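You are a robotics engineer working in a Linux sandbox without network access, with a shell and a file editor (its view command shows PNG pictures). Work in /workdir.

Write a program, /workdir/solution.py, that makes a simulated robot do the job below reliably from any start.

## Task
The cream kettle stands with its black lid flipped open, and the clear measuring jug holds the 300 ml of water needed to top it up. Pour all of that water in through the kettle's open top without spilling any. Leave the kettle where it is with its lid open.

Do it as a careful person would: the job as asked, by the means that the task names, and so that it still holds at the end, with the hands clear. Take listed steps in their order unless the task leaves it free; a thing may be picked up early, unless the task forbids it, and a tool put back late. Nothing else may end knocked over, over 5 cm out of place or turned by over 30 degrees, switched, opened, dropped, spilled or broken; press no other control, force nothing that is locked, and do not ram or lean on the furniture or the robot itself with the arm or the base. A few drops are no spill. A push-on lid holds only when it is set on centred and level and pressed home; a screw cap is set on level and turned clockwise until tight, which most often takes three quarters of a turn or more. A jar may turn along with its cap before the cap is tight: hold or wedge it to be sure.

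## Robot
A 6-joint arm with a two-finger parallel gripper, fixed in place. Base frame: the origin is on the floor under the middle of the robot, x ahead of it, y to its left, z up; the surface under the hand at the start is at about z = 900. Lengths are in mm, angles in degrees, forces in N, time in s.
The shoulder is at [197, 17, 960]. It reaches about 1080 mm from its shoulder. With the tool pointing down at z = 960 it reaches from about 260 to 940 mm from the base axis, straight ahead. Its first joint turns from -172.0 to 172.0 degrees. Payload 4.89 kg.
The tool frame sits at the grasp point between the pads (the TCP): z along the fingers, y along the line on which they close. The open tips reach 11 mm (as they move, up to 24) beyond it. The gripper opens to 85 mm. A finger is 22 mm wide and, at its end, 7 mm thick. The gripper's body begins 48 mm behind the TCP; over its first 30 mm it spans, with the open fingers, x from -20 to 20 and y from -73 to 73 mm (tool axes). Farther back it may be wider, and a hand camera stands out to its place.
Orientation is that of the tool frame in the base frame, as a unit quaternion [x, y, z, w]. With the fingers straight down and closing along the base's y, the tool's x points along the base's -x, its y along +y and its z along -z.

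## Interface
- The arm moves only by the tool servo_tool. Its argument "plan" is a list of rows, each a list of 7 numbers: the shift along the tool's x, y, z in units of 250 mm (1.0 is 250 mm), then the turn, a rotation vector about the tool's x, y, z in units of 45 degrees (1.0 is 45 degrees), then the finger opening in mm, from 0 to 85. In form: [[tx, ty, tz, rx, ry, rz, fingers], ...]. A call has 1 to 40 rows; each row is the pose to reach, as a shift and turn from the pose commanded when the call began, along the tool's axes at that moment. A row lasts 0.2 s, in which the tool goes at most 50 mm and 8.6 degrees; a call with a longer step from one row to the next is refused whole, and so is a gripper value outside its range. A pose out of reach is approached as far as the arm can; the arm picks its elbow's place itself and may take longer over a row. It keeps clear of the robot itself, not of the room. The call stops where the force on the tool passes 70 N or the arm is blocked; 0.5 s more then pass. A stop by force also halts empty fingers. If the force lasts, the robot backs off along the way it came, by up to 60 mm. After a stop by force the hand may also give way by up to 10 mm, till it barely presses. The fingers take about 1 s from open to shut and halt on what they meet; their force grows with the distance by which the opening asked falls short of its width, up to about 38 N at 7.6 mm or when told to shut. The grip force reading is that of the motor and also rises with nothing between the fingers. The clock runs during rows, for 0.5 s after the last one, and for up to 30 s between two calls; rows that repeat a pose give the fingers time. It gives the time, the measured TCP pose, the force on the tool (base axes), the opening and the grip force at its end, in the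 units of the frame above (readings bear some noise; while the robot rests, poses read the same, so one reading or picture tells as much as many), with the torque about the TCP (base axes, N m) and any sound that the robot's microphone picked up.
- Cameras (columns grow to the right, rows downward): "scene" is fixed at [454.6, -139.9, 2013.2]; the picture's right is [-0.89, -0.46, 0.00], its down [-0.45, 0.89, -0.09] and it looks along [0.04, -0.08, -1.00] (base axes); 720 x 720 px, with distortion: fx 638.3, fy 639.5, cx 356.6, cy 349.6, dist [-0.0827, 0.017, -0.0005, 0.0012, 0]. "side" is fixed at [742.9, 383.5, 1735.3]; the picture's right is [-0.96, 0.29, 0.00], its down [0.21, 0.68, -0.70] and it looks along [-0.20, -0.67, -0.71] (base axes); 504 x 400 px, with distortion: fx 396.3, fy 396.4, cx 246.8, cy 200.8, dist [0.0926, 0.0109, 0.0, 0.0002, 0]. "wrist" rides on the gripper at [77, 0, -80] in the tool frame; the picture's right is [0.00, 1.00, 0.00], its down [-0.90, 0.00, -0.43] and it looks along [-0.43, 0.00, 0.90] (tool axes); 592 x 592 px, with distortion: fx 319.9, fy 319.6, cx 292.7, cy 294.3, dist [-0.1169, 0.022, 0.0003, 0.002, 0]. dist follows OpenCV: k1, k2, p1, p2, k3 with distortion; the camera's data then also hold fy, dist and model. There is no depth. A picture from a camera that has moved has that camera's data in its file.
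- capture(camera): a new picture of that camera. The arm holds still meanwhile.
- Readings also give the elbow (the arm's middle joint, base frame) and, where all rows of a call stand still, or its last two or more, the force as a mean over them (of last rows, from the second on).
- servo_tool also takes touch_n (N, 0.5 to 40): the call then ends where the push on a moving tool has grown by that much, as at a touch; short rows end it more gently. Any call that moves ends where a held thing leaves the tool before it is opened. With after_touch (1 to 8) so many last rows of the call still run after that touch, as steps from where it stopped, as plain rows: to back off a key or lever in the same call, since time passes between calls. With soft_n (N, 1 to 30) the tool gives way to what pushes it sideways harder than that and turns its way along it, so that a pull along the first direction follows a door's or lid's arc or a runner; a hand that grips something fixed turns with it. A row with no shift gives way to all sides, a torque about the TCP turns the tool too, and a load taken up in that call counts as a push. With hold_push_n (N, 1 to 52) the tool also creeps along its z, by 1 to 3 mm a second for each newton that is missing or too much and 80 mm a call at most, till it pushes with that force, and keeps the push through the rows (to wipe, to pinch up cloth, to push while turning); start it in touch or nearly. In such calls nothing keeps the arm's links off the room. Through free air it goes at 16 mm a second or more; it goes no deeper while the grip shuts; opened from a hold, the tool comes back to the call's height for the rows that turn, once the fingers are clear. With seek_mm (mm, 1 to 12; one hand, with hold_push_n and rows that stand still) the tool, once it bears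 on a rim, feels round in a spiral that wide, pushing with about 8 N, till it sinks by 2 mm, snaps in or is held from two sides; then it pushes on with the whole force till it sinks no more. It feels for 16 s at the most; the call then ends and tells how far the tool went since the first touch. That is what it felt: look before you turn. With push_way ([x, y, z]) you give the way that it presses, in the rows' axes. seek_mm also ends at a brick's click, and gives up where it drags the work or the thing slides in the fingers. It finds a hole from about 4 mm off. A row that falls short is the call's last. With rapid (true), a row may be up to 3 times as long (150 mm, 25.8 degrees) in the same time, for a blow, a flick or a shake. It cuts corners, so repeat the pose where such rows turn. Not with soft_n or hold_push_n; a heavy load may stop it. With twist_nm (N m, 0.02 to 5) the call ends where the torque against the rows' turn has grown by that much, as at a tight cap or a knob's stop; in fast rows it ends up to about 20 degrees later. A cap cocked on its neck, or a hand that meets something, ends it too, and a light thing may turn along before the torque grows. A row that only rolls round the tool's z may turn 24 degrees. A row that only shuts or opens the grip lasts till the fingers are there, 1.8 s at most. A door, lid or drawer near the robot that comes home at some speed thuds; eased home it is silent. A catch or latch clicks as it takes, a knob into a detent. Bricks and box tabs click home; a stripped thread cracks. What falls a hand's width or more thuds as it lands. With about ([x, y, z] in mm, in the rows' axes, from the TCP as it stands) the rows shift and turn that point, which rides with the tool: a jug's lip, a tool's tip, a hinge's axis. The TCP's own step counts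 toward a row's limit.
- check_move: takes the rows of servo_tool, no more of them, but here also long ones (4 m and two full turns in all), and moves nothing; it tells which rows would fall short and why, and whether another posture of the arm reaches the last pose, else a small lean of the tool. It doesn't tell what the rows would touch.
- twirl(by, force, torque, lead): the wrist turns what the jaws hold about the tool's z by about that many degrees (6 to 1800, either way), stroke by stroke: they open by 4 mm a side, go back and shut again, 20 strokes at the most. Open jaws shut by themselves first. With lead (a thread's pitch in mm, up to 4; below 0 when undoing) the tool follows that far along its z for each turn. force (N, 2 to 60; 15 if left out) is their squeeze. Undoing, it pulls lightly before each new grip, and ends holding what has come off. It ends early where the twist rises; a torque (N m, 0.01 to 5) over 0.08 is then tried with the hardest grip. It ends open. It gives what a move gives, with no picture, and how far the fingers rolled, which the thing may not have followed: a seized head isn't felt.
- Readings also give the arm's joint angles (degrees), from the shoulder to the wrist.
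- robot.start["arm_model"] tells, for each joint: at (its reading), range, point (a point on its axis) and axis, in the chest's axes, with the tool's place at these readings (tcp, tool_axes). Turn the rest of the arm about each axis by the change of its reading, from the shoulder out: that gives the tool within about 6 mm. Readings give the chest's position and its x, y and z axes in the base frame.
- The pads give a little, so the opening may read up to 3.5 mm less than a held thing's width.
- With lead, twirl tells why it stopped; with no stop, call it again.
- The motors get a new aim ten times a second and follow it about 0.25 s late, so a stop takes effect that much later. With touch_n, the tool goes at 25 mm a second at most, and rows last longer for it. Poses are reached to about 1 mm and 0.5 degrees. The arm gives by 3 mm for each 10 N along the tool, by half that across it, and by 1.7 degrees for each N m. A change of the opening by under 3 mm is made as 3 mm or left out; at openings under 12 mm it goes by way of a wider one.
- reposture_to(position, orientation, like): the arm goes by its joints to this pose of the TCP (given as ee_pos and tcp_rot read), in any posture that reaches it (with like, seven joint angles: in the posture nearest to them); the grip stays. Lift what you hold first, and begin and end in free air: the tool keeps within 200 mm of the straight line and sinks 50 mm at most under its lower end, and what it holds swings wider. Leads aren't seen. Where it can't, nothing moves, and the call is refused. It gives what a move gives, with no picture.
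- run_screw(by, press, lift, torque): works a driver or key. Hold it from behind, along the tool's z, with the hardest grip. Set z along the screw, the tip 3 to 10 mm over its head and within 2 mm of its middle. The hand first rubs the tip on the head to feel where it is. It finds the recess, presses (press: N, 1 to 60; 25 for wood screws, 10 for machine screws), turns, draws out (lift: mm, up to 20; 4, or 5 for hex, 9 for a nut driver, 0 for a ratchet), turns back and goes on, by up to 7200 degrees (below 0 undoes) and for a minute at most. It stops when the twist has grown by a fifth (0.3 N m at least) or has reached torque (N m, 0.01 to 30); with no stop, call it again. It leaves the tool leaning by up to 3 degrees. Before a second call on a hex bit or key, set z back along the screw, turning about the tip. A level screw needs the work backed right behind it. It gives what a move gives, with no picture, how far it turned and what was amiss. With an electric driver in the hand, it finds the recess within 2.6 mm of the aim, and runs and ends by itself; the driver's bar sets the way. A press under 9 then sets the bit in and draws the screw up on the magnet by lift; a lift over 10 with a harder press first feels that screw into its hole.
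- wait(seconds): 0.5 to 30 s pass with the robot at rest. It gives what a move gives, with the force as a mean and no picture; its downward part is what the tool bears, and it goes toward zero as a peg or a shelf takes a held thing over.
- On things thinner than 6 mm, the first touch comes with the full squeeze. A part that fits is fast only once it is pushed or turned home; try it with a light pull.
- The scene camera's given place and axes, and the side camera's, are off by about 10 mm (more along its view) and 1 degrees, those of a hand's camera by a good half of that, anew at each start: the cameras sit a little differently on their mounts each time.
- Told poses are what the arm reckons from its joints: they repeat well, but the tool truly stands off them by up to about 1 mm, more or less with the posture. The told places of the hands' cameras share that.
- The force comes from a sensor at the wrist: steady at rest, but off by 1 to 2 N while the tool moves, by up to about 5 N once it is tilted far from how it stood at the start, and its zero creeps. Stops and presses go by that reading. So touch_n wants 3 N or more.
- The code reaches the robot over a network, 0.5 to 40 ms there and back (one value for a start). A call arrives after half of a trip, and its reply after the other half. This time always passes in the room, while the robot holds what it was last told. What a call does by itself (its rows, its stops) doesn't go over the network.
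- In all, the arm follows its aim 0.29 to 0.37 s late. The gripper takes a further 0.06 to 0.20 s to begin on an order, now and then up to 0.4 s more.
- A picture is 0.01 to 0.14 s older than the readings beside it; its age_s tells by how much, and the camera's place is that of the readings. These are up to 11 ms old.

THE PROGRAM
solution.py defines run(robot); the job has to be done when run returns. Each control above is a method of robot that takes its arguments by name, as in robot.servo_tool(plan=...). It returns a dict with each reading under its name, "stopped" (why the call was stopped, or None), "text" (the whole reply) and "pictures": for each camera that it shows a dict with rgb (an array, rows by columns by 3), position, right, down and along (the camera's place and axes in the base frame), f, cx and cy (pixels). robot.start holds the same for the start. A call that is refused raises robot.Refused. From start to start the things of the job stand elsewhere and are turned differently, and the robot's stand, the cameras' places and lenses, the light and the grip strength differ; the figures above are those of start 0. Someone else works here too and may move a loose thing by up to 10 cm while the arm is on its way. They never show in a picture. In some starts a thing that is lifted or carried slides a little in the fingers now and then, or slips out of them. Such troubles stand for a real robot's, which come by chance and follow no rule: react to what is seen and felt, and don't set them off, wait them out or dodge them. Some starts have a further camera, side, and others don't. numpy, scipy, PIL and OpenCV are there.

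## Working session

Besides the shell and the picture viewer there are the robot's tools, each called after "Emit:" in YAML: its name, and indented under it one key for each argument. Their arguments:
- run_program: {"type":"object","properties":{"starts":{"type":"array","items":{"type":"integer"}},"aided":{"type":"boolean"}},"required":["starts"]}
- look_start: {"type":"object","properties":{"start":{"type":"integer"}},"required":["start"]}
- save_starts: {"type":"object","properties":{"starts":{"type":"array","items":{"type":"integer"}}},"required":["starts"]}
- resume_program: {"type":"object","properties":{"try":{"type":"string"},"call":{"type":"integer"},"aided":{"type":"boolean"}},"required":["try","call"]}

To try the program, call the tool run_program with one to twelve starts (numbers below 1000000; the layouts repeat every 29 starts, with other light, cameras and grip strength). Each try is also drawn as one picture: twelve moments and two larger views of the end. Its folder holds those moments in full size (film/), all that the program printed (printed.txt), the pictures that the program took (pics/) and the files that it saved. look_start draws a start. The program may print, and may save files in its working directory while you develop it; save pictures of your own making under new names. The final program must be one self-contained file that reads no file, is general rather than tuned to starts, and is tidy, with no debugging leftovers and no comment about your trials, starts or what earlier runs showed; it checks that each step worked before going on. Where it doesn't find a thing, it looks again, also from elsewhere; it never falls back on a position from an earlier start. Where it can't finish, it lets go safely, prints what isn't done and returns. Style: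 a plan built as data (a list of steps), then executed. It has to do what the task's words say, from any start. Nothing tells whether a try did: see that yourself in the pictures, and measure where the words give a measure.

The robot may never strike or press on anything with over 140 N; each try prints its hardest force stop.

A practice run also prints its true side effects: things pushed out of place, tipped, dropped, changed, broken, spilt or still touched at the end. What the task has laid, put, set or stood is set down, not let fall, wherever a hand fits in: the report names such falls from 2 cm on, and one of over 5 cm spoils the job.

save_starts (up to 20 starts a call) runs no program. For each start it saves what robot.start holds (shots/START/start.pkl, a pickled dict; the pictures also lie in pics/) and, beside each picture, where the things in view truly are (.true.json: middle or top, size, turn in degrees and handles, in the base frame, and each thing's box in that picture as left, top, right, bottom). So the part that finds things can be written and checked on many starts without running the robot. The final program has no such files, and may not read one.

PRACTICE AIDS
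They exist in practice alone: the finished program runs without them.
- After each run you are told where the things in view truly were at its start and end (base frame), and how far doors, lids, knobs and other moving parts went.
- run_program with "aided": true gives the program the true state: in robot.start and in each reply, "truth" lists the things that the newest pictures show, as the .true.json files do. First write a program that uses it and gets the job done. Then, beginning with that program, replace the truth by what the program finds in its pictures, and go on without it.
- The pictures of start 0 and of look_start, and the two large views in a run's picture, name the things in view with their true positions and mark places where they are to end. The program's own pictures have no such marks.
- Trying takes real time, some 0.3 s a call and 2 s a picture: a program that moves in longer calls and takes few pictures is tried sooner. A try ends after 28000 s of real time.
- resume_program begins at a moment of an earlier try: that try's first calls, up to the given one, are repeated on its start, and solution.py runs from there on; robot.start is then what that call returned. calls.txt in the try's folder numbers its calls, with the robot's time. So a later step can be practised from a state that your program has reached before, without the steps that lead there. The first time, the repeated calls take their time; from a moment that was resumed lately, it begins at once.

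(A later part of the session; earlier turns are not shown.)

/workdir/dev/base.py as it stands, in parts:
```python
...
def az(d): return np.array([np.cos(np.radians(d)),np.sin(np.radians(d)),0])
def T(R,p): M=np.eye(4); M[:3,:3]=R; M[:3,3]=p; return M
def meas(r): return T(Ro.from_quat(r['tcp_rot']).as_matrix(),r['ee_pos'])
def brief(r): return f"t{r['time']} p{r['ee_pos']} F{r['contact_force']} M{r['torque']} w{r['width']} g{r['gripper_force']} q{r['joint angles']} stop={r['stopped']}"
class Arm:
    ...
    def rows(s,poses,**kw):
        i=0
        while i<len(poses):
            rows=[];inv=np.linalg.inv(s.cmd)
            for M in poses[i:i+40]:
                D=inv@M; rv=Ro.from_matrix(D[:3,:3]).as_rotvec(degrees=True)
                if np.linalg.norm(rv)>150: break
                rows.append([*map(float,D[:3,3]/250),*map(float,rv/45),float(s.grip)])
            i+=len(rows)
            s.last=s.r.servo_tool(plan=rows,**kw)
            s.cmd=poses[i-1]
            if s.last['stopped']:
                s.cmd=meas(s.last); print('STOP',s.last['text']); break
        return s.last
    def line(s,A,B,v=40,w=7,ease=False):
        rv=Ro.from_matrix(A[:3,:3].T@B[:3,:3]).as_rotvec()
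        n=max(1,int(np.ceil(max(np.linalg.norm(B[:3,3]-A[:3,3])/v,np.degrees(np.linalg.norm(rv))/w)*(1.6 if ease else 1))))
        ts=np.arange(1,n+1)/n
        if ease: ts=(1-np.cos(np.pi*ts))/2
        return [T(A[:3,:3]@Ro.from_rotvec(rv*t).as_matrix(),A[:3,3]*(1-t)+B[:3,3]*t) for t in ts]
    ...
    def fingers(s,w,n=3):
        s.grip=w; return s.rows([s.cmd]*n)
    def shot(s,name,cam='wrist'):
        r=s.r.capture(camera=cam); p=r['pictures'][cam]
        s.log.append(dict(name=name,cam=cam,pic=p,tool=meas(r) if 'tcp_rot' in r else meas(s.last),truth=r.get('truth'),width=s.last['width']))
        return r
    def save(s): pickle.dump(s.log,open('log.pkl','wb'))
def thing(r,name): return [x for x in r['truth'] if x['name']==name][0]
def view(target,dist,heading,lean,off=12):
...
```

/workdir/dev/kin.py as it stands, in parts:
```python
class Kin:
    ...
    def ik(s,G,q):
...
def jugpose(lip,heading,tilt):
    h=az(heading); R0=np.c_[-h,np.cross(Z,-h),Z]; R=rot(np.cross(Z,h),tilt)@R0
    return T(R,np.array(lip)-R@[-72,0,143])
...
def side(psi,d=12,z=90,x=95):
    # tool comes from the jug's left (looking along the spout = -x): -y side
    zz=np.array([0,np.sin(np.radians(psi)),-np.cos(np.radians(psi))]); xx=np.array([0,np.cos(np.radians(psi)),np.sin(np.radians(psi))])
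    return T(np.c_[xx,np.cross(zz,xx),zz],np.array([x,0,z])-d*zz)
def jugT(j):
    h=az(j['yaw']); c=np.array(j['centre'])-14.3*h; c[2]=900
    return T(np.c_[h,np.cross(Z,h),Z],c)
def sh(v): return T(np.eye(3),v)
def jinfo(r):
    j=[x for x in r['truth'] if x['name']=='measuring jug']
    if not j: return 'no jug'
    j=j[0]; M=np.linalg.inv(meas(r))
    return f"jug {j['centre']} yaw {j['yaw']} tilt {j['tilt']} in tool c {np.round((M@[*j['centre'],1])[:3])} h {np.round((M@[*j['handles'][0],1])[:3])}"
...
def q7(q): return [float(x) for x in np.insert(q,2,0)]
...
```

```bash
cd /workdir; cat > dev/e5.py <<'E'
def run(robot):
    a=Arm(robot); K=Kin(robot.start); k=thing(robot.start,'kettle')
    kk=np.array(k['centre'])-31.5*az(45); kk[2]=0
    out=open('trace.txt','w'); st=dict(held=False,ref=None,w=None,k=np.array(k['centre']))
    def jug(): return thing(a.last,'measuring jug')
    def note(n):
        j=jug(); print(n,brief(a.last),jinfo(a.last),file=out,flush=True)
        M=np.linalg.inv(meas(a.last)) if st['held'] else np.eye(4)
        v=np.r_[(M@[*j['centre'],1])[:3],(M@[*j['handles'][0],1])[:3]]
        if st['ref'] is not None and st['w']==st['held'] and abs(v-st['ref']).max()>3.5:
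            print('EVENT',n,a.last['time'],np.round(v-st['ref']),file=out,flush=True); st['ref']=v; a.shot('ev')
            a.shot('ev','scene')
        if st['w']!=st['held']: st['ref']=v; st['w']=st['held']
        if st['held'] and a.last['width']<5: raise StopIteration
    def run(n,poses,**kw):
        for i in range(0,len(poses),8):
            a.rows(poses[i:i+8],**kw); note(n)
            if a.last['stopped']: break
    def go(n,B,v=40,w=7,**kw): run(n,a.line(a.cmd,B,v,w)+[B],**kw)
    note('start'); g=side(70,12,92); G=jugT(jug())@g; a.grip=24
    P=T(G[:3,:3],[430,60,1300]); q=K.ik(P,[-15,0,110,0,-110,15.])
    a.last=robot.reposture_to(position=[430,60,1300],orientation=[float(x) for x in Ro.from_matrix(G[:3,:3]).as_quat()],like=q7(q)); a.cmd=meas(a.last); note('posture')
    def tilt(t,lip): return jugpose(kk+lip,50,t)@g
    for attempt in range(3):
      try:
        st['held']=False; a.grip=24
        G=jugT(jug())@g; go('above',sh([0,0,100])@G@sh([0,0,-60]),15)
        G=jugT(jug())@g; go('pre',G@sh([0,0,-55]),10)
        if abs(jugT(jug())@g-G).max()>3: go('out',sh([0,0,100])@a.cmd); continue
        go('in',G,6,touch_n=4)
        a.fingers(0,5); st['held']=True; note('shut'); a.shot('shut')
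        go('lift',sh([0,0,20])@G,4); a.shot('lift'); go('up',sh([0,0,180])@G,10)
        go('near',tilt(35,-110*az(45)-60*az(-45)+[0,0,1200]),12,2)
        go('over',tilt(55,-15*az(45)+[0,0,1165]),8,1.5)
        run('tilt',[tilt(t,-15*az(45)+[0,0,np.interp(t,[55,85],[1165,1137])]) for t in np.arange(55.5,100,.7)])
        go('over',tilt(55,-15*az(45)+[0,0,1165]),10,3)
        go('near',tilt(35,-110*az(45)-60*az(-45)+[0,0,1200]),15,3)
        go('back',sh([0,0,180])@G,20,4); go('low',sh([0,0,20])@G,15); go('down',sh([0,0,-3])@G,2,touch_n=4)
        st['held']=False; a.fingers(24,4); go('out',a.cmd@sh([0,0,-50]),10); go('end',sh([0,0,200])@a.cmd); break
      except StopIteration:
        if jug()['tilt']>10: break
        st['held']=False; a.fingers(24,4); go('out',a.cmd@sh([0,0,-50]),10); go('end',sh([0,0,100])@a.cmd)
    a.save()
E
cat dev/base.py dev/kin.py dev/e5.py | sed "s/print('STOP',s.last\['text'\]); //" > solution.py
```

```text
(no output)
```

Emit:
run_program:
  starts: [4,7,8,18,33,35,37,47]
  aided: true

```text
start 4: the program ran to its end; ended at 91 s after 45 calls; force stops 0; side effects: none; picture: runs/008_start4/film.png
truly, at the start (base frame, mm): measuring jug middle [647.0, 20.0, 972.0], turned -114.0 degrees; kettle middle [851.0, -241.0, 1014.0], turned 45.0 degrees; bag of sugar middle [699.0, -379.0, 1569.0], turned 51.0 degrees; mug middle [447.0, -263.0, 947.0], turned -140.0 degrees; mug middle [355.0, -355.0, 947.0], turned -165.0 degrees
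truly, at the end (base frame, mm): measuring jug middle [646.0, 21.0, 972.0], turned -113.0 degrees; kettle middle [851.0, -241.0, 1014.0], turned 45.0 degrees; mug middle [538.0, -170.0, 947.0], turned -115.0 degrees; kettle lid middle [866.0, -225.0, 1172.0], turned to 81.8 degrees (shut 0.0, open 82.0); mug middle [447.0, -263.0, 947.0], turned -140.0 degrees; toaster browning dial middle [901.0, 19.0, 938.0], turned to 100.0 degrees (shut 0.0, open 250.0); slice of bread middle [835.0, 154.0, 913.0]
truly, parts that move: kettle lid turns from 0 (shut) to 82 (open) degrees: 82 at the start, 81.8 to 82 on the way, 81.8 at the end; toaster browning dial turns from 0 (shut) to 250 (open) degrees: 100 at the start, 100 to 100 on the way, 100 at the end; toaster lever slides from 0 (shut) to 76 (open) mm: -0 at the start, -0 to -0 on the way, -0 at the end; kettle switch turns from 0 (shut) to 14 (open) degrees: 0 at the start, 0 to 0 on the way, 0 at the end; toaster cancel button slides from 0 (shut) to 2 (open) mm: -0 at the start, -0 to -0 on the way, -0 at the end

start 7: the program ran to its end; ended at 84 s after 47 calls; force stops 0; side effects: none; picture: runs/008_start7/film.png
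truly, at the start (base frame, mm): measuring jug middle [685.0, 66.0, 972.0], turned -106.0 degrees; kettle middle [873.0, -188.0, 1014.0], turned 45.0 degrees
truly, at the end (base frame, mm): measuring jug middle [685.0, 66.0, 972.0], turned -102.0 degrees; kettle middle [873.0, -188.0, 1014.0], turned 45.0 degrees; mug middle [561.0, -118.0, 947.0], turned -115.0 degrees; kettle lid middle [888.0, -172.0, 1172.0], turned to 81.8 degrees (shut 0.0, open 82.0); mug middle [469.0, -210.0, 947.0], turned -140.0 degrees; toaster browning dial middle [922.0, 72.0, 938.0], turned to 100.0 degrees (shut 0.0, open 250.0)
truly, parts that move: kettle lid turns from 0 (shut) to 82 (open) degrees: 82 at the start, 81.8 to 82 on the way, 81.8 at the end; toaster browning dial turns from 0 (shut) to 250 (open) degrees: 100 at the start, 100 to 100 on the way, 100 at the end; toaster lever slides from 0 (shut) to 76 (open) mm: -0 at the start, -0 to -0 on the way, -0 at the end; kettle switch turns from 0 (shut) to 14 (open) degrees: 0 at the start, 0 to 0 on the way, 0 at the end; toaster cancel button slides from 0 (shut) to 2 (open) mm: -0 at the start, -0 to -0 on the way, -0 at the end

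start 8: the program ran to its end; ended at 83 s after 46 calls; force stops 0; side effects: none; picture: runs/008_start8/film.png
truly, at the start (base frame, mm): measuring jug middle [513.0, 4.0, 972.0], turned -120.0 degrees; kettle middle [693.0, -227.0, 1014.0], turned 45.0 degrees; mug middle [288.0, -250.0, 947.0], turned -140.0 degrees; bag of sugar middle [628.0, -379.0, 1569.0], turned 51.0 degrees; mug middle [380.0, -158.0, 947.0], turned -115.0 degrees; kettle lid middle [708.0, -211.0, 1172.0], turned to 82.0 degrees (shut 0.0, open 82.0); mug middle [196.0, -341.0, 947.0], turned -165.0 degrees
truly, at the end (base frame, mm): measuring jug middle [508.0, 6.0, 972.0], turned -122.0 degrees; kettle middle [693.0, -227.0, 1014.0], turned 45.0 degrees; mug middle [380.0, -158.0, 947.0], turned -115.0 degrees; kettle lid middle [708.0, -211.0, 1172.0], turned to 81.8 degrees (shut 0.0, open 82.0); mug middle [288.0, -250.0, 947.0], turned -140.0 degrees; toaster browning dial middle [742.0, 33.0, 938.0], turned to 100.0 degrees (shut 0.0, open 250.0)
truly, parts that move: kettle lid turns from 0 (shut) to 82 (open) degrees: 82 at the start, 81.8 to 82 on the way, 81.8 at the end; toaster browning dial turns from 0 (shut) to 250 (open) degrees: 100 at the start, 100 to 100 on the way, 100 at the end; toaster lever slides from 0 (shut) to 76 (open) mm: -0 at the start, -0 to -0 on the way, -0 at the end; toaster cancel button slides from 0 (shut) to 2 (open) mm: -0 at the start, -0 to -0 on the way, -0 at the end

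start 18: the program ran to its end; ended at 84 s after 48 calls; force stops 0; side effects: none; picture: runs/008_start18/film.png
truly, at the start (base frame, mm): measuring jug middle [611.0, -38.0, 972.0], turned -140.0 degrees; kettle middle [809.0, -252.0, 1014.0], turned 45.0 degrees; mug middle [314.0, -365.0, 947.0], turned -165.0 degrees; mug middle [406.0, -274.0, 947.0], turned -140.0 degrees
truly, at the end (base frame, mm): measuring jug middle [610.0, -34.0, 972.0], turned -136.0 degrees; kettle middle [809.0, -252.0, 1014.0], turned 45.0 degrees; mug middle [497.0, -182.0, 947.0], turned -115.0 degrees; kettle lid middle [824.0, -236.0, 1172.0], turned to 81.8 degrees (shut 0.0, open 82.0); mug middle [406.0, -274.0, 947.0], turned -140.0 degrees
truly, parts that move: kettle lid turns from 0 (shut) to 82 (open) degrees: 82 at the start, 81.8 to 82 on the way, 81.8 at the end; toaster browning dial turns from 0 (shut) to 250 (open) degrees: 100 at the start, 100 to 100 on the way, 100 at the end; toaster lever slides from 0 (shut) to 76 (open) mm: -0 at the start, -0 to -0 on the way, -0 at the end; kettle switch turns from 0 (shut) to 14 (open) degrees: 0 at the start, 0 to 0 on the way, 0 at the end

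start 33: the program ran to its end; ended at 86 s after 50 calls; force stops 0; side effects: none; picture: runs/008_start33/film.png
truly, at the start (base frame, mm): measuring jug middle [647.0, 20.0, 972.0], turned -114.0 degrees; kettle middle [851.0, -241.0, 1014.0], turned 45.0 degrees
truly, at the end (base frame, mm): measuring jug middle [647.0, 18.0, 972.0], turned -117.0 degrees; kettle middle [851.0, -241.0, 1014.0], turned 45.0 degrees; mug middle [538.0, -170.0, 947.0], turned -115.0 degrees; kettle lid middle [866.0, -225.0, 1172.0], turned to 81.8 degrees (shut 0.0, open 82.0); mug middle [447.0, -263.0, 947.0], turned -140.0 degrees; toaster browning dial middle [901.0, 19.0, 938.0], turned to 100.0 degrees (shut 0.0, open 250.0)
truly, parts that move: kettle lid turns from 0 (shut) to 82 (open) degrees: 82 at the start, 81.8 to 82 on the way, 81.8 at the end; toaster browning dial turns from 0 (shut) to 250 (open) degrees: 100 at the start, 100 to 100 on the way, 100 at the end; toaster cancel button slides from 0 (shut) to 2 (open) mm: -0 at the start, -0 to -0 on the way, -0 at the end; toaster lever slides from 0 (shut) to 76 (open) mm: -0 at the start, -0 to -0 on the way, -0 at the end

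start 35: the program ran to its end; ended at 88 s after 46 calls; force stops 0; side effects: none; picture: runs/008_start35/film.png
truly, at the start (base frame, mm): measuring jug middle [603.0, -57.0, 972.0], turned -135.0 degrees; kettle middle [811.0, -271.0, 1014.0], turned 45.0 degrees; lid middle [488.0, -587.0, 1053.0], turned -135.0 degrees; mug middle [315.0, -385.0, 947.0], turned -165.0 degrees
truly, at the end (base frame, mm): measuring jug middle [601.0, -56.0, 972.0], turned -136.0 degrees; kettle middle [811.0, -271.0, 1014.0], turned 45.0 degrees; mug middle [499.0, -202.0, 947.0], turned -115.0 degrees; mug middle [407.0, -294.0, 947.0], turned -140.0 degrees; kettle lid middle [826.0, -256.0, 1172.0], turned to 81.8 degrees (shut 0.0, open 82.0)
truly, parts that move: kettle lid turns from 0 (shut) to 82 (open) degrees: 82 at the start, 81.8 to 82 on the way, 81.8 at the end; toaster browning dial turns from 0 (shut) to 250 (open) degrees: 100 at the start, 100 to 100 on the way, 100 at the end; toaster cancel button slides from 0 (shut) to 2 (open) mm: -0 at the start, -0 to -0 on the way, -0 at the end; toaster lever slides from 0 (shut) to 76 (open) mm: -0 at the start, -0 to -0 on the way, -0 at the end; kettle switch turns from 0 (shut) to 14 (open) degrees: 0 at the start, 0 to 0 on the way, 0 at the end

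start 37: the program ran to its end; ended at 86 s after 43 calls; force stops 0; side effects: none; picture: runs/008_start37/film.png
truly, at the start (base frame, mm): measuring jug middle [513.0, 4.0, 972.0], turned -120.0 degrees; kettle middle [693.0, -227.0, 1014.0], turned 45.0 degrees
truly, at the end (base frame, mm): measuring jug middle [511.0, 3.0, 972.0], turned -120.0 degrees; kettle middle [693.0, -227.0, 1014.0], turned 45.0 degrees; mug middle [380.0, -158.0, 947.0], turned -115.0 degrees; kettle lid middle [708.0, -211.0, 1172.0], turned to 81.8 degrees (shut 0.0, open 82.0); mug middle [288.0, -250.0, 947.0], turned -140.0 degrees; toaster browning dial middle [742.0, 33.0, 938.0], turned to 100.0 degrees (shut 0.0, open 250.0); slice of bread middle [677.0, 169.0, 913.0]; kettle base middle [669.0, -250.0, 911.0], turned -135.0 degrees
truly, parts that move: kettle lid turns from 0 (shut) to 82 (open) degrees: 82 at the start, 81.8 to 82 on the way, 81.8 at the end; toaster browning dial turns from 0 (shut) to 250 (open) degrees: 100 at the start, 100 to 100 on the way, 100 at the end; toaster cancel button slides from 0 (shut) to 2 (open) mm: -0 at the start, -0 to -0 on the way, -0 at the end; toaster lever slides from 0 (shut) to 76 (open) mm: -0 at the start, -0 to -0 on the way, -0 at the end; kettle switch turns from 0 (shut) to 14 (open) degrees: 0 at the start, 0 to 0 on the way, 0 at the end

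start 47: the program ran to its end; ended at 88 s after 45 calls; force stops 0; side effects: none; picture: runs/008_start47/film.png
truly, at the start (base frame, mm): measuring jug middle [611.0, -38.0, 972.0], turned -140.0 degrees; kettle middle [809.0, -251.0, 1014.0], turned 45.0 degrees; mug middle [406.0, -274.0, 947.0], turned -140.0 degrees; mug middle [497.0, -182.0, 947.0], turned -115.0 degrees
truly, at the end (base frame, mm): measuring jug middle [608.0, -39.0, 972.0], turned -140.0 degrees; kettle middle [809.0, -251.0, 1014.0], turned 45.0 degrees; mug middle [497.0, -182.0, 947.0], turned -115.0 degrees; mug middle [406.0, -274.0, 947.0], turned -140.0 degrees; kettle lid middle [824.0, -236.0, 1172.0], turned to 81.8 degrees (shut 0.0, open 82.0); toaster browning dial middle [859.0, 8.0, 938.0], turned to 100.0 degrees (shut 0.0, open 250.0)
truly, parts that move: kettle lid turns from 0 (shut) to 82 (open) degrees: 82 at the start, 81.8 to 82 on the way, 81.8 at the end; toaster browning dial turns from 0 (shut) to 250 (open) degrees: 100 at the start, 100 to 100 on the way, 100 at the end; toaster lever slides from 0 (shut) to 76 (open) mm: -0 at the start, -0 to -0 on the way, -0 at the end; kettle switch turns from 0 (shut) to 14 (open) degrees: 0 at the start, 0 to 0 on the way, 0 at the end; toaster cancel button slides from 0 (shut) to 2 (open) mm: -0 at the start, -0 to -0 on the way, -0 at the end
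```

```bash
cd /workdir; for d in $(ls -d runs/* | tail -8); do echo $d; grep EVENT $d/trace.txt; done
```

```text
runs/008_start18
EVENT up 23.7 [-6.  1. -0. -3.  1. -0.]
EVENT near 33.6 [-7.  0. -6. -5.  0. -3.]
EVENT back 69.4 [-2. -0.  7. -1. -0.  8.]
runs/008_start33
EVENT lift 21.7 [-4.  1.  1. -0. -0. -1.]
EVENT tilt 47.4 [-3. -1. -1. -5. -1. -3.]
EVENT tilt 51.9 [-2.  0.  4. -3.  0.  1.]
runs/008_start35
EVENT tilt 45.0 [-4.  0. -0. -2. -0. -2.]
runs/008_start37
runs/008_start4
runs/008_start47
EVENT up 27.4 [-4.  1.  2. -0.  1.  0.]
runs/008_start7
EVENT over 37.8 [-9.  1.  3. -6.  0.  1.]
EVENT back 69.6 [-3. -1.  2. -4.  0.  1.]
runs/008_start8
EVENT up 24.9 [-6.  1. -1. -4.  0. -2.]
EVENT tilt 44.5 [-1. -1. -3. -3. -1. -4.]
```

```bash
cd /workdir; cat > dev/tr.py <<'E'
import sys,re,numpy as np
for d in sys.argv[1:]:
    prev=None; out=[]
    for l in open(d+'/trace.txt'):
        m=re.search(r'in tool c \[(.*?)\] h \[(.*?)\]',l)
        if not m: continue
        w=float(re.search(r' w([\d.]+) ',l).group(1)); g=re.search(r' g([\d.]+) ',l).group(1)
        if w>15: continue
        v=np.array((m.group(1)+' '+m.group(2)).split(),float)
        if prev is None or abs(v-prev).max()>1.5:
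            out.append(f"{l.split()[0]}@{l.split()[1][1:]} c{v[:3].astype(int)} h{v[3:].astype(int)} w{w} tilt{re.search(r'tilt (\S+) in',l).group(1)}"); prev=v
    print(d,'grip',g); print('   '+'\n   '.join(out))
E
python3 dev/tr.py runs/008_start{18,7,8,33,4}
```

```text
runs/008_start18 grip 0.0
   shut@19.6 c[-20 -80  17] h[-13   0  14] w10.3 tilt0
   lift@21.5 c[-24 -80  19] h[-13   0  15] w9.9 tilt3
   up@23.7 c[-27 -79  17] h[-16   1  14] w9.9 tilt3
   near@29.2 c[-29 -79  16] h[-18   1  13] w9.9 tilt12
   near@33.6 c[-33 -79  11] h[-21   1  11] w9.5 tilt31
   over@40.2 c[-33 -80  13] h[-22   0  13] w9.5 tilt55
   back@69.4 c[-35 -79  18] h[-23   1  19] w9.9 tilt22
runs/008_start7 grip 0.1
   shut@19.5 c[-18 -80  20] h[-11   0  16] w9.9 tilt0
   lift@21.3 c[-21 -80  21] h[-11   0  16] w9.9 tilt3
   over@37.8 c[-27 -79  23] h[-17   0  17] w9.9 tilt46
   back@69.6 c[-30 -80  25] h[-21   0  19] w9.9 tilt24
runs/008_start8 grip 0.1
   shut@18.6 c[-18 -80  19] h[-10   0  17] w10.1 tilt0
   lift@20.5 c[-21 -80  20] h[-11   0  17] w10.1 tilt3
   up@24.9 c[-25 -79  19] h[-14   0  15] w10.1 tilt3
   tilt@44.5 c[-26 -80  16] h[-17   0  11] w9.6 tilt68
   back@71.5 c[-29 -80  18] h[-20   1  11] w9.6 tilt3
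runs/008_start33 grip 0.1
   shut@19.8 c[-20 -80  18] h[-12   1  17] w10.4 tilt0
   lift@21.7 c[-23 -79  19] h[-12   1  16] w10.0 tilt3
   tilt@47.4 c[-27 -80  17] h[-17   0  13] w9.6 tilt68
   tilt@51.9 c[-28 -79  22] h[-21   0  14] w9.6 tilt79
   tilt@58.7 c[-28 -80  22] h[-19   0  14] w9.6 tilt96
   near@69.0 c[-28 -78  22] h[-20   1  13] w9.6 tilt37
   down@81.0 c[-27 -79  21] h[-18   1  14] w9.6 tilt1
runs/008_start4 grip 0.0
   shut@20.3 c[-19 -81  20] h[-11   0  17] w10.1 tilt0
   lift@22.3 c[-21 -80  21] h[-11   0  18] w10.1 tilt3
   near@32.5 c[-22 -80  19] h[-11   0  17] w10.1 tilt20
```

```bash
cd /workdir; cat > dev/e6.py <<'E'
def run(robot):
    a=Arm(robot); j=thing(robot.start,'measuring jug'); k=thing(robot.start,'kettle')
    a.log.append(dict(name='start',cam='wrist',pic=robot.start['pictures']['wrist'],tool=meas(robot.start),truth=robot.start['truth'],width=85))
    c=jugT(j)[:3,3]+[0,0,80]; kk=np.array(k['centre'])-31.5*az(45); kk[2]=1080
    rad=np.degrees(np.arctan2(c[1],c[0]-60))
    views=[('s',[620,-80,900],600,25,28),('s',[620,-80,900],600,-45,28)]
    views+=[('j',c,380,h,22) for h in ((rad-100,rad-10,45) if (c-kk)@az(-45)<-150 else (-90,-45,0))]
    views+=[('k',kk,360,h,42) for h in (-15,-60)]
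    for n,t,d,h,l in views:
        a.go(view(t,d,h,l)); a.shot(n)
    a.save()
E
cat dev/base.py dev/kin.py dev/e6.py > solution.py
```

```text
(no output)
```

Emit:
run_program:
  starts: [0,2,5,6,11,13,15,20,22,25,26,27]
  aided: true

```text
start 0: the program ran to its end; ended at 19 s after 14 calls; force stops 0; side effects: none; picture: runs/009_start0/film.png
truly, at the start (base frame, mm): measuring jug middle [671.0, -26.0, 972.0], turned 52.0 degrees; kettle middle [794.0, -196.0, 1014.0], turned 45.0 degrees; mug middle [298.0, -310.0, 947.0], turned -165.0 degrees
truly, at the end (base frame, mm): measuring jug middle [671.0, -26.0, 972.0], turned 52.0 degrees; kettle middle [794.0, -196.0, 1014.0], turned 45.0 degrees; kettle lid middle [809.0, -181.0, 1172.0], turned to 82.0 degrees (shut 0.0, open 82.0); tea tin middle [799.0, -293.0, 1556.0], turned 46.0 degrees; lid middle [799.0, -293.0, 1607.0], turned 46.0 degrees; toaster lever middle [942.0, 7.0, 1026.0], slid to -0.0 (shut 0.0, open 76.0); bag of sugar middle [663.0, -414.0, 1569.0], turned 51.0 degrees; toaster middle [964.0, -15.0, 995.0], turned -135.0 degrees; kettle base middle [770.0, -220.0, 911.0], turned -135.0 degrees; mug middle [482.0, -127.0, 947.0], turned -115.0 degrees; toaster browning dial middle [843.0, 63.0, 938.0], turned to 100.0 degrees (shut 0.0, open 250.0); kettle switch middle [879.0, -248.0, 938.0], turned to 0.0 degrees (shut 0.0, open 14.0)
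truly, parts that move: kettle lid turns from 0 (shut) to 82 (open) degrees: 82 at the start, 82 to 82 on the way, 82 at the end; toaster lever slides from 0 (shut) to 76 (open) mm: -0 at the start, -0 to -0 on the way, -0 at the end; toaster browning dial turns from 0 (shut) to 250 (open) degrees: 100 at the start, 100 to 100 on the way, 100 at the end; toaster cancel button slides from 0 (shut) to 2 (open) mm: -0 at the start, -0 to -0 on the way, -0 at the end; kettle switch turns from 0 (shut) to 14 (open) degrees: 0 at the start, 0 to 0 on the way, 0 at the end

start 2: the program ran to its end; ended at 18 s after 14 calls; force stops 0; side effects: none; picture: runs/009_start2/film.png
truly, at the start (base frame, mm): measuring jug middle [594.0, 122.0, 972.0], turned -44.0 degrees; kettle middle [831.0, -88.0, 1014.0], turned 45.0 degrees; mug middle [336.0, -202.0, 947.0], turned -165.0 degrees; mug middle [427.0, -111.0, 947.0], turned -140.0 degrees; bag of sugar middle [699.0, -308.0, 1569.0], turned 51.0 degrees
truly, at the end (base frame, mm): measuring jug middle [594.0, 122.0, 972.0], turned -44.0 degrees; kettle middle [831.0, -88.0, 1014.0], turned 45.0 degrees; kettle lid middle [846.0, -72.0, 1172.0], turned to 82.0 degrees (shut 0.0, open 82.0); tea tin middle [834.0, -187.0, 1556.0], turned 46.0 degrees; bag of sugar middle [1004.0, 1.0, 1569.0], turned 47.0 degrees; lid middle [834.0, -187.0, 1607.0], turned 46.0 degrees; toaster lever middle [979.0, 115.0, 1026.0], slid to -0.0 (shut 0.0, open 76.0); bag of sugar middle [699.0, -308.0, 1569.0], turned 51.0 degrees; kettle base middle [807.0, -112.0, 911.0], turned -135.0 degrees; toaster middle [1001.0, 93.0, 995.0], turned -135.0 degrees; mug middle [519.0, -18.0, 947.0], turned -115.0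 degrees; toaster browning dial middle [881.0, 171.0, 938.0], turned to 100.0 degrees (shut 0.0, open 250.0); kettle switch middle [916.0, -140.0, 938.0], turned to 0.0 degrees (shut 0.0, open 14.0)
truly, parts that move: kettle lid turns from 0 (shut) to 82 (open) degrees: 82 at the start, 82 to 82 on the way, 82 at the end; toaster browning dial turns from 0 (shut) to 250 (open) degrees: 100 at the start, 100 to 100 on the way, 100 at the end; toaster lever slides from 0 (shut) to 76 (open) mm: -0 at the start, -0 to -0 on the way, -0 at the end; kettle switch turns from 0 (shut) to 14 (open) degrees: 0 at the start, 0 to 0 on the way, 0 at the end

start 5: the program ran to its end; ended at 20 s after 14 calls; force stops 0; side effects: none; picture: runs/009_start5/film.png
truly, at the start (base frame, mm): measuring jug middle [669.0, -49.0, 972.0], turned -65.0 degrees; kettle middle [823.0, -213.0, 1014.0], turned 45.0 degrees
truly, at the end (base frame, mm): measuring jug middle [669.0, -49.0, 972.0], turned -65.0 degrees; kettle middle [823.0, -213.0, 1014.0], turned 45.0 degrees; kettle lid middle [838.0, -197.0, 1172.0], turned to 82.0 degrees (shut 0.0, open 82.0); tea tin middle [834.0, -257.0, 1556.0], turned 46.0 degrees; bag of sugar middle [699.0, -379.0, 1569.0], turned 51.0 degrees; bag of sugar middle [1004.0, -69.0, 1569.0], turned 47.0 degrees; toaster lever middle [971.0, -9.0, 1026.0], slid to -0.0 (shut 0.0, open 76.0); kettle base middle [799.0, -236.0, 911.0], turned -135.0 degrees; toaster middle [993.0, -31.0, 995.0], turned -135.0 degrees; mug middle [511.0, -143.0, 947.0], turned -115.0 degrees; toaster browning dial middle [872.0, 47.0, 938.0], turned to 100.0 degrees (shut 0.0, open 250.0); kettle switch middle [908.0, -264.0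, 938.0], turned to 0.0 degrees (shut 0.0, open 14.0)
truly, parts that move: kettle lid turns from 0 (shut) to 82 (open) degrees: 82 at the start, 82 to 82 on the way, 82 at the end; toaster lever slides from 0 (shut) to 76 (open) mm: -0 at the start, -0 to -0 on the way, -0 at the end; toaster browning dial turns from 0 (shut) to 250 (open) degrees: 100 at the start, 100 to 100 on the way, 100 at the end; toaster cancel button slides from 0 (shut) to 2 (open) mm: -0 at the start, -0 to -0 on the way, -0 at the end; kettle switch turns from 0 (shut) to 14 (open) degrees: 0 at the start, 0 to 0 on the way, 0 at the end

start 6: the program ran to its end; ended at 19 s after 14 calls; force stops 0; side effects: none; picture: runs/009_start6/film.png
truly, at the start (base frame, mm): measuring jug middle [603.0, -57.0, 972.0], turned -135.0 degrees; kettle middle [811.0, -271.0, 1014.0], turned 45.0 degrees; mug middle [499.0, -202.0, 947.0], turned -115.0 degrees
truly, at the end (base frame, mm): measuring jug middle [603.0, -57.0, 972.0], turned -135.0 degrees; kettle middle [811.0, -271.0, 1014.0], turned 45.0 degrees; kettle lid middle [826.0, -256.0, 1172.0], turned to 82.0 degrees (shut 0.0, open 82.0); tea tin middle [799.0, -293.0, 1556.0], turned 46.0 degrees; bag of sugar middle [663.0, -414.0, 1569.0], turned 51.0 degrees; toaster lever middle [959.0, -68.0, 1026.0], slid to -0.0 (shut 0.0, open 76.0); toaster middle [981.0, -90.0, 995.0], turned -135.0 degrees; kettle base middle [787.0, -295.0, 911.0], turned -135.0 degrees; mug middle [499.0, -202.0, 947.0], turned -115.0 degrees; toaster browning dial middle [860.0, -12.0, 938.0], turned to 100.0 degrees (shut 0.0, open 250.0); kettle switch middle [896.0, -323.0, 938.0], turned to 0.0 degrees (shut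 0.0, open 14.0)
truly, parts that move: kettle lid turns from 0 (shut) to 82 (open) degrees: 82 at the start, 82 to 82 on the way, 82 at the end; toaster browning dial turns from 0 (shut) to 250 (open) degrees: 100 at the start, 100 to 100 on the way, 100 at the end; toaster lever slides from 0 (shut) to 76 (open) mm: -0 at the start, -0 to -0 on the way, -0 at the end; toaster cancel button slides from 0 (shut) to 2 (open) mm: -0 at the start, -0 to -0 on the way, -0 at the end; kettle switch turns from 0 (shut) to 14 (open) degrees: 0 at the start, 0 to 0 on the way, 0 at the end

start 11: the program ran to its end; ended at 18 s after 14 calls; force stops 0; side effects: none; picture: runs/009_start11/film.png
truly, at the start (base frame, mm): measuring jug middle [649.0, 25.0, 972.0], turned -51.0 degrees; kettle middle [801.0, -189.0, 1014.0], turned 45.0 degrees; mug middle [489.0, -120.0, 947.0], turned -115.0 degrees; mug middle [397.0, -212.0, 947.0], turned -140.0 degrees
truly, at the end (base frame, mm): measuring jug middle [649.0, 25.0, 972.0], turned -51.0 degrees; kettle middle [801.0, -189.0, 1014.0], turned 45.0 degrees; kettle lid middle [816.0, -173.0, 1172.0], turned to 82.0 degrees (shut 0.0, open 82.0); tea tin middle [869.0, -222.0, 1556.0], turned 46.0 degrees; bag of sugar middle [734.0, -343.0, 1569.0], turned 51.0 degrees; lid middle [869.0, -222.0, 1607.0], turned 46.0 degrees; toaster lever middle [949.0, 14.0, 1026.0], slid to -0.0 (shut 0.0, open 76.0); bag of sugar middle [1039.0, -34.0, 1569.0], turned 47.0 degrees; toaster middle [971.0, -8.0, 995.0], turned -135.0 degrees; kettle base middle [777.0, -213.0, 911.0], turned -135.0 degrees; mug middle [489.0, -120.0, 947.0], turned -115.0 degrees; toaster browning dial middle [850.0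, 70.0, 938.0], turned to 100.0 degrees (shut 0.0, open 250.0); kettle switch middle [886.0, -241.0, 938.0], turned to 0.0 degrees (shut 0.0, open 14.0)
truly, parts that move: kettle lid turns from 0 (shut) to 82 (open) degrees: 82 at the start, 82 to 82 on the way, 82 at the end; toaster browning dial turns from 0 (shut) to 250 (open) degrees: 100 at the start, 100 to 100 on the way, 100 at the end; toaster lever slides from 0 (shut) to 76 (open) mm: -0 at the start, -0 to -0 on the way, -0 at the end; toaster cancel button slides from 0 (shut) to 2 (open) mm: -0 at the start, -0 to -0 on the way, -0 at the end; kettle switch turns from 0 (shut) to 14 (open) degrees: 0 at the start, 0 to 0 on the way, 0 at the end

start 13: the program ran to its end; ended at 19 s after 14 calls; force stops 0; side effects: none; picture: runs/009_start13/film.png
truly, at the start (base frame, mm): measuring jug middle [586.0, -87.0, 972.0], turned -46.0 degrees; kettle middle [722.0, -268.0, 1014.0], turned 45.0 degrees; mug middle [410.0, -198.0, 947.0], turned -115.0 degrees; kettle lid middle [737.0, -252.0, 1172.0], turned to 82.0 degrees (shut 0.0, open 82.0); mug middle [319.0, -290.0, 947.0], turned -140.0 degrees
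truly, at the end (base frame, mm): measuring jug middle [586.0, -87.0, 972.0], turned -46.0 degrees; kettle middle [722.0, -268.0, 1014.0], turned 45.0 degrees; kettle lid middle [737.0, -252.0, 1172.0], turned to 82.0 degrees (shut 0.0, open 82.0); tea tin middle [799.0, -293.0, 1556.0], turned 46.0 degrees; bag of sugar middle [663.0, -414.0, 1569.0], turned 51.0 degrees; lid middle [799.0, -293.0, 1607.0], turned 46.0 degrees; toaster lever middle [870.0, -64.0, 1026.0], slid to -0.0 (shut 0.0, open 76.0); bag of sugar middle [968.0, -105.0, 1569.0], turned 47.0 degrees; kettle base middle [699.0, -291.0, 911.0], turned -135.0 degrees; toaster middle [892.0, -86.0, 995.0], turned -135.0 degrees; mug middle [410.0, -198.0, 947.0], turned -115.0 degrees; toaster browning dial middle [772.0, -8.0, 938.0], turned to 100.0 degrees (shut 0.0, open 250.0); kettle switch middle [807.0, -319.0, 938.0], turned to 0.0 degrees (shut 0.0, open 14.0)
truly, parts that move: kettle lid turns from 0 (shut) to 82 (open) degrees: 82 at the start, 82 to 82 on the way, 82 at the end; toaster lever slides from 0 (shut) to 76 (open) mm: -0 at the start, -0 to -0 on the way, -0 at the end; toaster browning dial turns from 0 (shut) to 250 (open) degrees: 100 at the start, 100 to 100 on the way, 100 at the end; toaster cancel button slides from 0 (shut) to 2 (open) mm: -0 at the start, -0 to -0 on the way, -0 at the end; kettle switch turns from 0 (shut) to 14 (open) degrees: 0 at the start, 0 to 0 on the way, 0 at the end

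start 15: the program ran to its end; ended at 16 s after 14 calls; force stops 0; side effects: none; picture: runs/009_start15/film.png
truly, at the start (base frame, mm): measuring jug middle [538.0, -263.0, 972.0], turned -112.0 degrees; kettle middle [777.0, -142.0, 1014.0], turned 45.0 degrees; mug middle [465.0, -73.0, 947.0], turned -115.0 degrees; mug middle [373.0, -165.0, 947.0], turned -140.0 degrees; kettle lid middle [793.0, -126.0, 1172.0], turned to 82.0 degrees (shut 0.0, open 82.0)
truly, at the end (base frame, mm): measuring jug middle [538.0, -263.0, 972.0], turned -112.0 degrees; kettle middle [777.0, -142.0, 1014.0], turned 45.0 degrees; kettle lid middle [793.0, -126.0, 1172.0], turned to 82.0 degrees (shut 0.0, open 82.0); tea tin middle [834.0, -187.0, 1556.0], turned 46.0 degrees; lid middle [834.0, -187.0, 1607.0], turned 46.0 degrees; bag of sugar middle [699.0, -308.0, 1569.0], turned 51.0 degrees; toaster lever middle [926.0, 61.0, 1026.0], slid to -0.0 (shut 0.0, open 76.0); bag of sugar middle [1004.0, 1.0, 1569.0], turned 47.0 degrees; kettle base middle [754.0, -166.0, 911.0], turned -135.0 degrees; toaster middle [948.0, 39.0, 995.0], turned -135.0 degrees; mug middle [465.0, -73.0, 947.0], turned -115.0 degrees; toaster browning dial middle [827.0, 118.0, 938.0], turned to 100.0 degrees (shut 0.0, open 250.0); kettle switch middle [863.0, -193.0, 938.0], turned to 0.0 degrees (shut 0.0, open 14.0)
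truly, parts that move: kettle lid turns from 0 (shut) to 82 (open) degrees: 82 at the start, 82 to 82 on the way, 82 at the end; toaster lever slides from 0 (shut) to 76 (open) mm: -0 at the start, -0 to -0 on the way, -0 at the end; toaster browning dial turns from 0 (shut) to 250 (open) degrees: 100 at the start, 100 to 100 on the way, 100 at the end; kettle switch turns from 0 (shut) to 14 (open) degrees: 0 at the start, 0 to 0 on the way, 0 at the end

start 20: the program ran to its end; ended at 20 s after 14 calls; force stops 0; side effects: none; picture: runs/009_start20/film.png
truly, at the start (base frame, mm): measuring jug middle [567.0, -8.0, 972.0], turned 143.0 degrees; kettle middle [729.0, -191.0, 1014.0], turned 45.0 degrees
truly, at the end (base frame, mm): measuring jug middle [567.0, -8.0, 972.0], turned 143.0 degrees; kettle middle [729.0, -191.0, 1014.0], turned 45.0 degrees; kettle lid middle [744.0, -175.0, 1172.0], turned to 82.0 degrees (shut 0.0, open 82.0); tea tin middle [799.0, -222.0, 1556.0], turned 46.0 degrees; bag of sugar middle [663.0, -343.0, 1569.0], turned 51.0 degrees; lid middle [799.0, -222.0, 1607.0], turned 46.0 degrees; toaster lever middle [877.0, 13.0, 1026.0], slid to -0.0 (shut 0.0, open 76.0); toaster middle [899.0, -9.0, 995.0], turned -135.0 degrees; kettle base middle [705.0, -214.0, 911.0], turned -135.0 degrees; mug middle [417.0, -121.0, 947.0], turned -115.0 degrees; toaster browning dial middle [778.0, 69.0, 938.0], turned to 100.0 degrees (shut 0.0, open 250.0); kettle switch middle [814.0, -242.0, 938.0], turned to 0.0 degrees (shut 0.0, open 14.0)
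truly, parts that move: kettle lid turns from 0 (shut) to 82 (open) degrees: 82 at the start, 82 to 82 on the way, 82 at the end; toaster lever slides from 0 (shut) to 76 (open) mm: -0 at the start, -0 to -0 on the way, -0 at the end; toaster browning dial turns from 0 (shut) to 250 (open) degrees: 100 at the start, 100 to 100 on the way, 100 at the end; toaster cancel button slides from 0 (shut) to 2 (open) mm: -0 at the start, -0 to -0 on the way, -0 at the end; kettle switch turns from 0 (shut) to 14 (open) degrees: 0 at the start, 0 to 0 on the way, 0 at the end

start 22: the program ran to its end; ended at 20 s after 14 calls; force stops 0; side effects: none; picture: runs/009_start22/film.png
truly, at the start (base frame, mm): measuring jug middle [681.0, -208.0, 972.0], turned 135.0 degrees; kettle middle [846.0, -307.0, 1014.0], turned 45.0 degrees; mug middle [442.0, -328.0, 947.0], turned -140.0 degrees; mug middle [350.0, -420.0, 947.0], turned -165.0 degrees; mug middle [534.0, -237.0, 947.0], turned -115.0 degrees
truly, at the end (base frame, mm): measuring jug middle [681.0, -208.0, 972.0], turned 135.0 degrees; kettle middle [846.0, -307.0, 1014.0], turned 45.0 degrees; kettle lid middle [861.0, -291.0, 1172.0], turned to 82.0 degrees (shut 0.0, open 82.0); tea tin middle [834.0, -328.0, 1556.0], turned 46.0 degrees; lid middle [834.0, -328.0, 1607.0], turned 46.0 degrees; bag of sugar middle [699.0, -449.0, 1569.0], turned 51.0 degrees; toaster lever middle [994.0, -103.0, 1026.0], slid to -0.0 (shut 0.0, open 76.0); toaster middle [1016.0, -125.0, 995.0], turned -135.0 degrees; kettle base middle [822.0, -330.0, 911.0], turned -135.0 degrees; mug middle [534.0, -237.0, 947.0], turned -115.0 degrees; toaster browning dial middle [896.0, -47.0, 938.0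], turned to 100.0 degrees (shut 0.0, open 250.0); kettle switch middle [931.0, -358.0, 938.0], turned to 0.0 degrees (shut 0.0, open 14.0)
truly, parts that move: kettle lid turns from 0 (shut) to 82 (open) degrees: 82 at the start, 82 to 82 on the way, 82 at the end; toaster lever slides from 0 (shut) to 76 (open) mm: -0 at the start, -0 to -0 on the way, -0 at the end; toaster browning dial turns from 0 (shut) to 250 (open) degrees: 100 at the start, 100 to 100 on the way, 100 at the end; toaster cancel button slides from 0 (shut) to 2 (open) mm: -0 at the start, -0 to -0 on the way, -0 at the end; kettle switch turns from 0 (shut) to 14 (open) degrees: 0 at the start, 0 to 0 on the way, 0 at the end

start 25: the program ran to its end; ended at 18 s after 14 calls; force stops 0; side effects: none; picture: runs/009_start25/film.png
truly, at the start (base frame, mm): measuring jug middle [608.0, 133.0, 972.0], turned -63.0 degrees; kettle middle [821.0, -140.0, 1014.0], turned 45.0 degrees
truly, at the end (base frame, mm): measuring jug middle [608.0, 133.0, 972.0], turned -63.0 degrees; kettle middle [821.0, -140.0, 1014.0], turned 45.0 degrees; kettle lid middle [836.0, -124.0, 1172.0], turned to 82.0 degrees (shut 0.0, open 82.0); tea tin middle [834.0, -187.0, 1556.0], turned 46.0 degrees; lid middle [834.0, -187.0, 1607.0], turned 46.0 degrees; bag of sugar middle [699.0, -308.0, 1569.0], turned 51.0 degrees; bag of sugar middle [1004.0, 1.0, 1569.0], turned 47.0 degrees; toaster lever middle [969.0, 63.0, 1026.0], slid to -0.0 (shut 0.0, open 76.0); kettle base middle [797.0, -164.0, 911.0], turned -135.0 degrees; toaster middle [991.0, 42.0, 995.0], turned -135.0 degrees; mug middle [509.0, -70.0, 947.0], turned -115.0 degrees; toaster browning dial middle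 [870.0, 120.0, 938.0], turned to 100.0 degrees (shut 0.0, open 250.0); kettle switch middle [906.0, -191.0, 938.0], turned to 0.0 degrees (shut 0.0, open 14.0)
truly, parts that move: kettle lid turns from 0 (shut) to 82 (open) degrees: 82 at the start, 82 to 82 on the way, 82 at the end; toaster browning dial turns from 0 (shut) to 250 (open) degrees: 100 at the start, 100 to 100 on the way, 100 at the end; toaster lever slides from 0 (shut) to 76 (open) mm: -0 at the start, -0 to -0 on the way, -0 at the end; kettle switch turns from 0 (shut) to 14 (open) degrees: 0 at the start, 0 to 0 on the way, 0 at the end

start 26: the program ran to its end; ended at 19 s after 14 calls; force stops 0; side effects: none; picture: runs/009_start26/film.png
truly, at the start (base frame, mm): measuring jug middle [746.0, 102.0, 972.0], turned -49.0 degrees; kettle middle [867.0, -123.0, 1014.0], turned 45.0 degrees; mug middle [555.0, -54.0, 947.0], turned -115.0 degrees; mug middle [463.0, -146.0, 947.0], turned -140.0 degrees
truly, at the end (base frame, mm): measuring jug middle [746.0, 102.0, 972.0], turned -49.0 degrees; kettle middle [867.0, -123.0, 1014.0], turned 45.0 degrees; kettle lid middle [882.0, -107.0, 1172.0], turned to 82.0 degrees (shut 0.0, open 82.0); tea tin middle [869.0, -222.0, 1556.0], turned 46.0 degrees; bag of sugar middle [1039.0, -34.0, 1569.0], turned 47.0 degrees; lid middle [869.0, -222.0, 1607.0], turned 46.0 degrees; toaster lever middle [1015.0, 80.0, 1026.0], slid to -0.0 (shut 0.0, open 76.0); bag of sugar middle [734.0, -343.0, 1569.0], turned 51.0 degrees; kettle base middle [844.0, -147.0, 911.0], turned -135.0 degrees; toaster middle [1037.0, 58.0, 995.0], turned -135.0 degrees; mug middle [555.0, -54.0, 947.0], turned -115.0 degrees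; toaster browning dial middle [917.0, 137.0, 938.0], turned to 100.0 degrees (shut 0.0, open 250.0); kettle switch middle [952.0, -174.0, 938.0], turned to 0.0 degrees (shut 0.0, open 14.0)
truly, parts that move: kettle lid turns from 0 (shut) to 82 (open) degrees: 82 at the start, 82 to 82 on the way, 82 at the end; toaster browning dial turns from 0 (shut) to 250 (open) degrees: 100 at the start, 100 to 100 on the way, 100 at the end; toaster lever slides from 0 (shut) to 76 (open) mm: -0 at the start, -0 to -0 on the way, -0 at the end; toaster cancel button slides from 0 (shut) to 2 (open) mm: -0 at the start, -0 to -0 on the way, -0 at the end; kettle switch turns from 0 (shut) to 14 (open) degrees: 0 at the start, 0 to 0 on the way, 0 at the end

start 27: the program ran to its end; ended at 18 s after 14 calls; force stops 0; side effects: none; picture: runs/009_start27/film.png
truly, at the start (base frame, mm): measuring jug middle [589.0, 51.0, 972.0], turned 170.0 degrees; kettle middle [739.0, -129.0, 1014.0], turned 45.0 degrees; bag of sugar middle [663.0, -343.0, 1569.0], turned 51.0 degrees; kettle lid middle [754.0, -113.0, 1172.0], turned to 82.0 degrees (shut 0.0, open 82.0); mug middle [335.0, -151.0, 947.0], turned -140.0 degrees; mug middle [427.0, -59.0, 947.0], turned -115.0 degrees
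truly, at the end (base frame, mm): measuring jug middle [589.0, 51.0, 972.0], turned 170.0 degrees; kettle middle [739.0, -129.0, 1014.0], turned 45.0 degrees; kettle lid middle [754.0, -113.0, 1172.0], turned to 82.0 degrees (shut 0.0, open 82.0); tea tin middle [799.0, -222.0, 1556.0], turned 46.0 degrees; toaster lever middle [887.0, 74.0, 1026.0], slid to -0.0 (shut 0.0, open 76.0); bag of sugar middle [663.0, -343.0, 1569.0], turned 51.0 degrees; kettle base middle [716.0, -153.0, 911.0], turned -135.0 degrees; toaster middle [909.0, 52.0, 995.0], turned -135.0 degrees; mug middle [427.0, -59.0, 947.0], turned -115.0 degrees; toaster browning dial middle [789.0, 130.0, 938.0], turned to 100.0 degrees (shut 0.0, open 250.0); kettle switch middle [825.0, -180.0, 938.0], turned to 0.0 degrees (shut 0.0, open 14.0)
truly, parts that move: kettle lid turns from 0 (shut) to 82 (open) degrees: 82 at the start, 82 to 82 on the way, 82 at the end; toaster lever slides from 0 (shut) to 76 (open) mm: -0 at the start, -0 to -0 on the way, -0 at the end; toaster browning dial turns from 0 (shut) to 250 (open) degrees: 100 at the start, 100 to 100 on the way, 100 at the end; toaster cancel button slides from 0 (shut) to 2 (open) mm: -0 at the start, -0 to -0 on the way, -0 at the end; kettle switch turns from 0 (shut) to 14 (open) degrees: 0 at the start, 0 to 0 on the way, 0 at the end
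```

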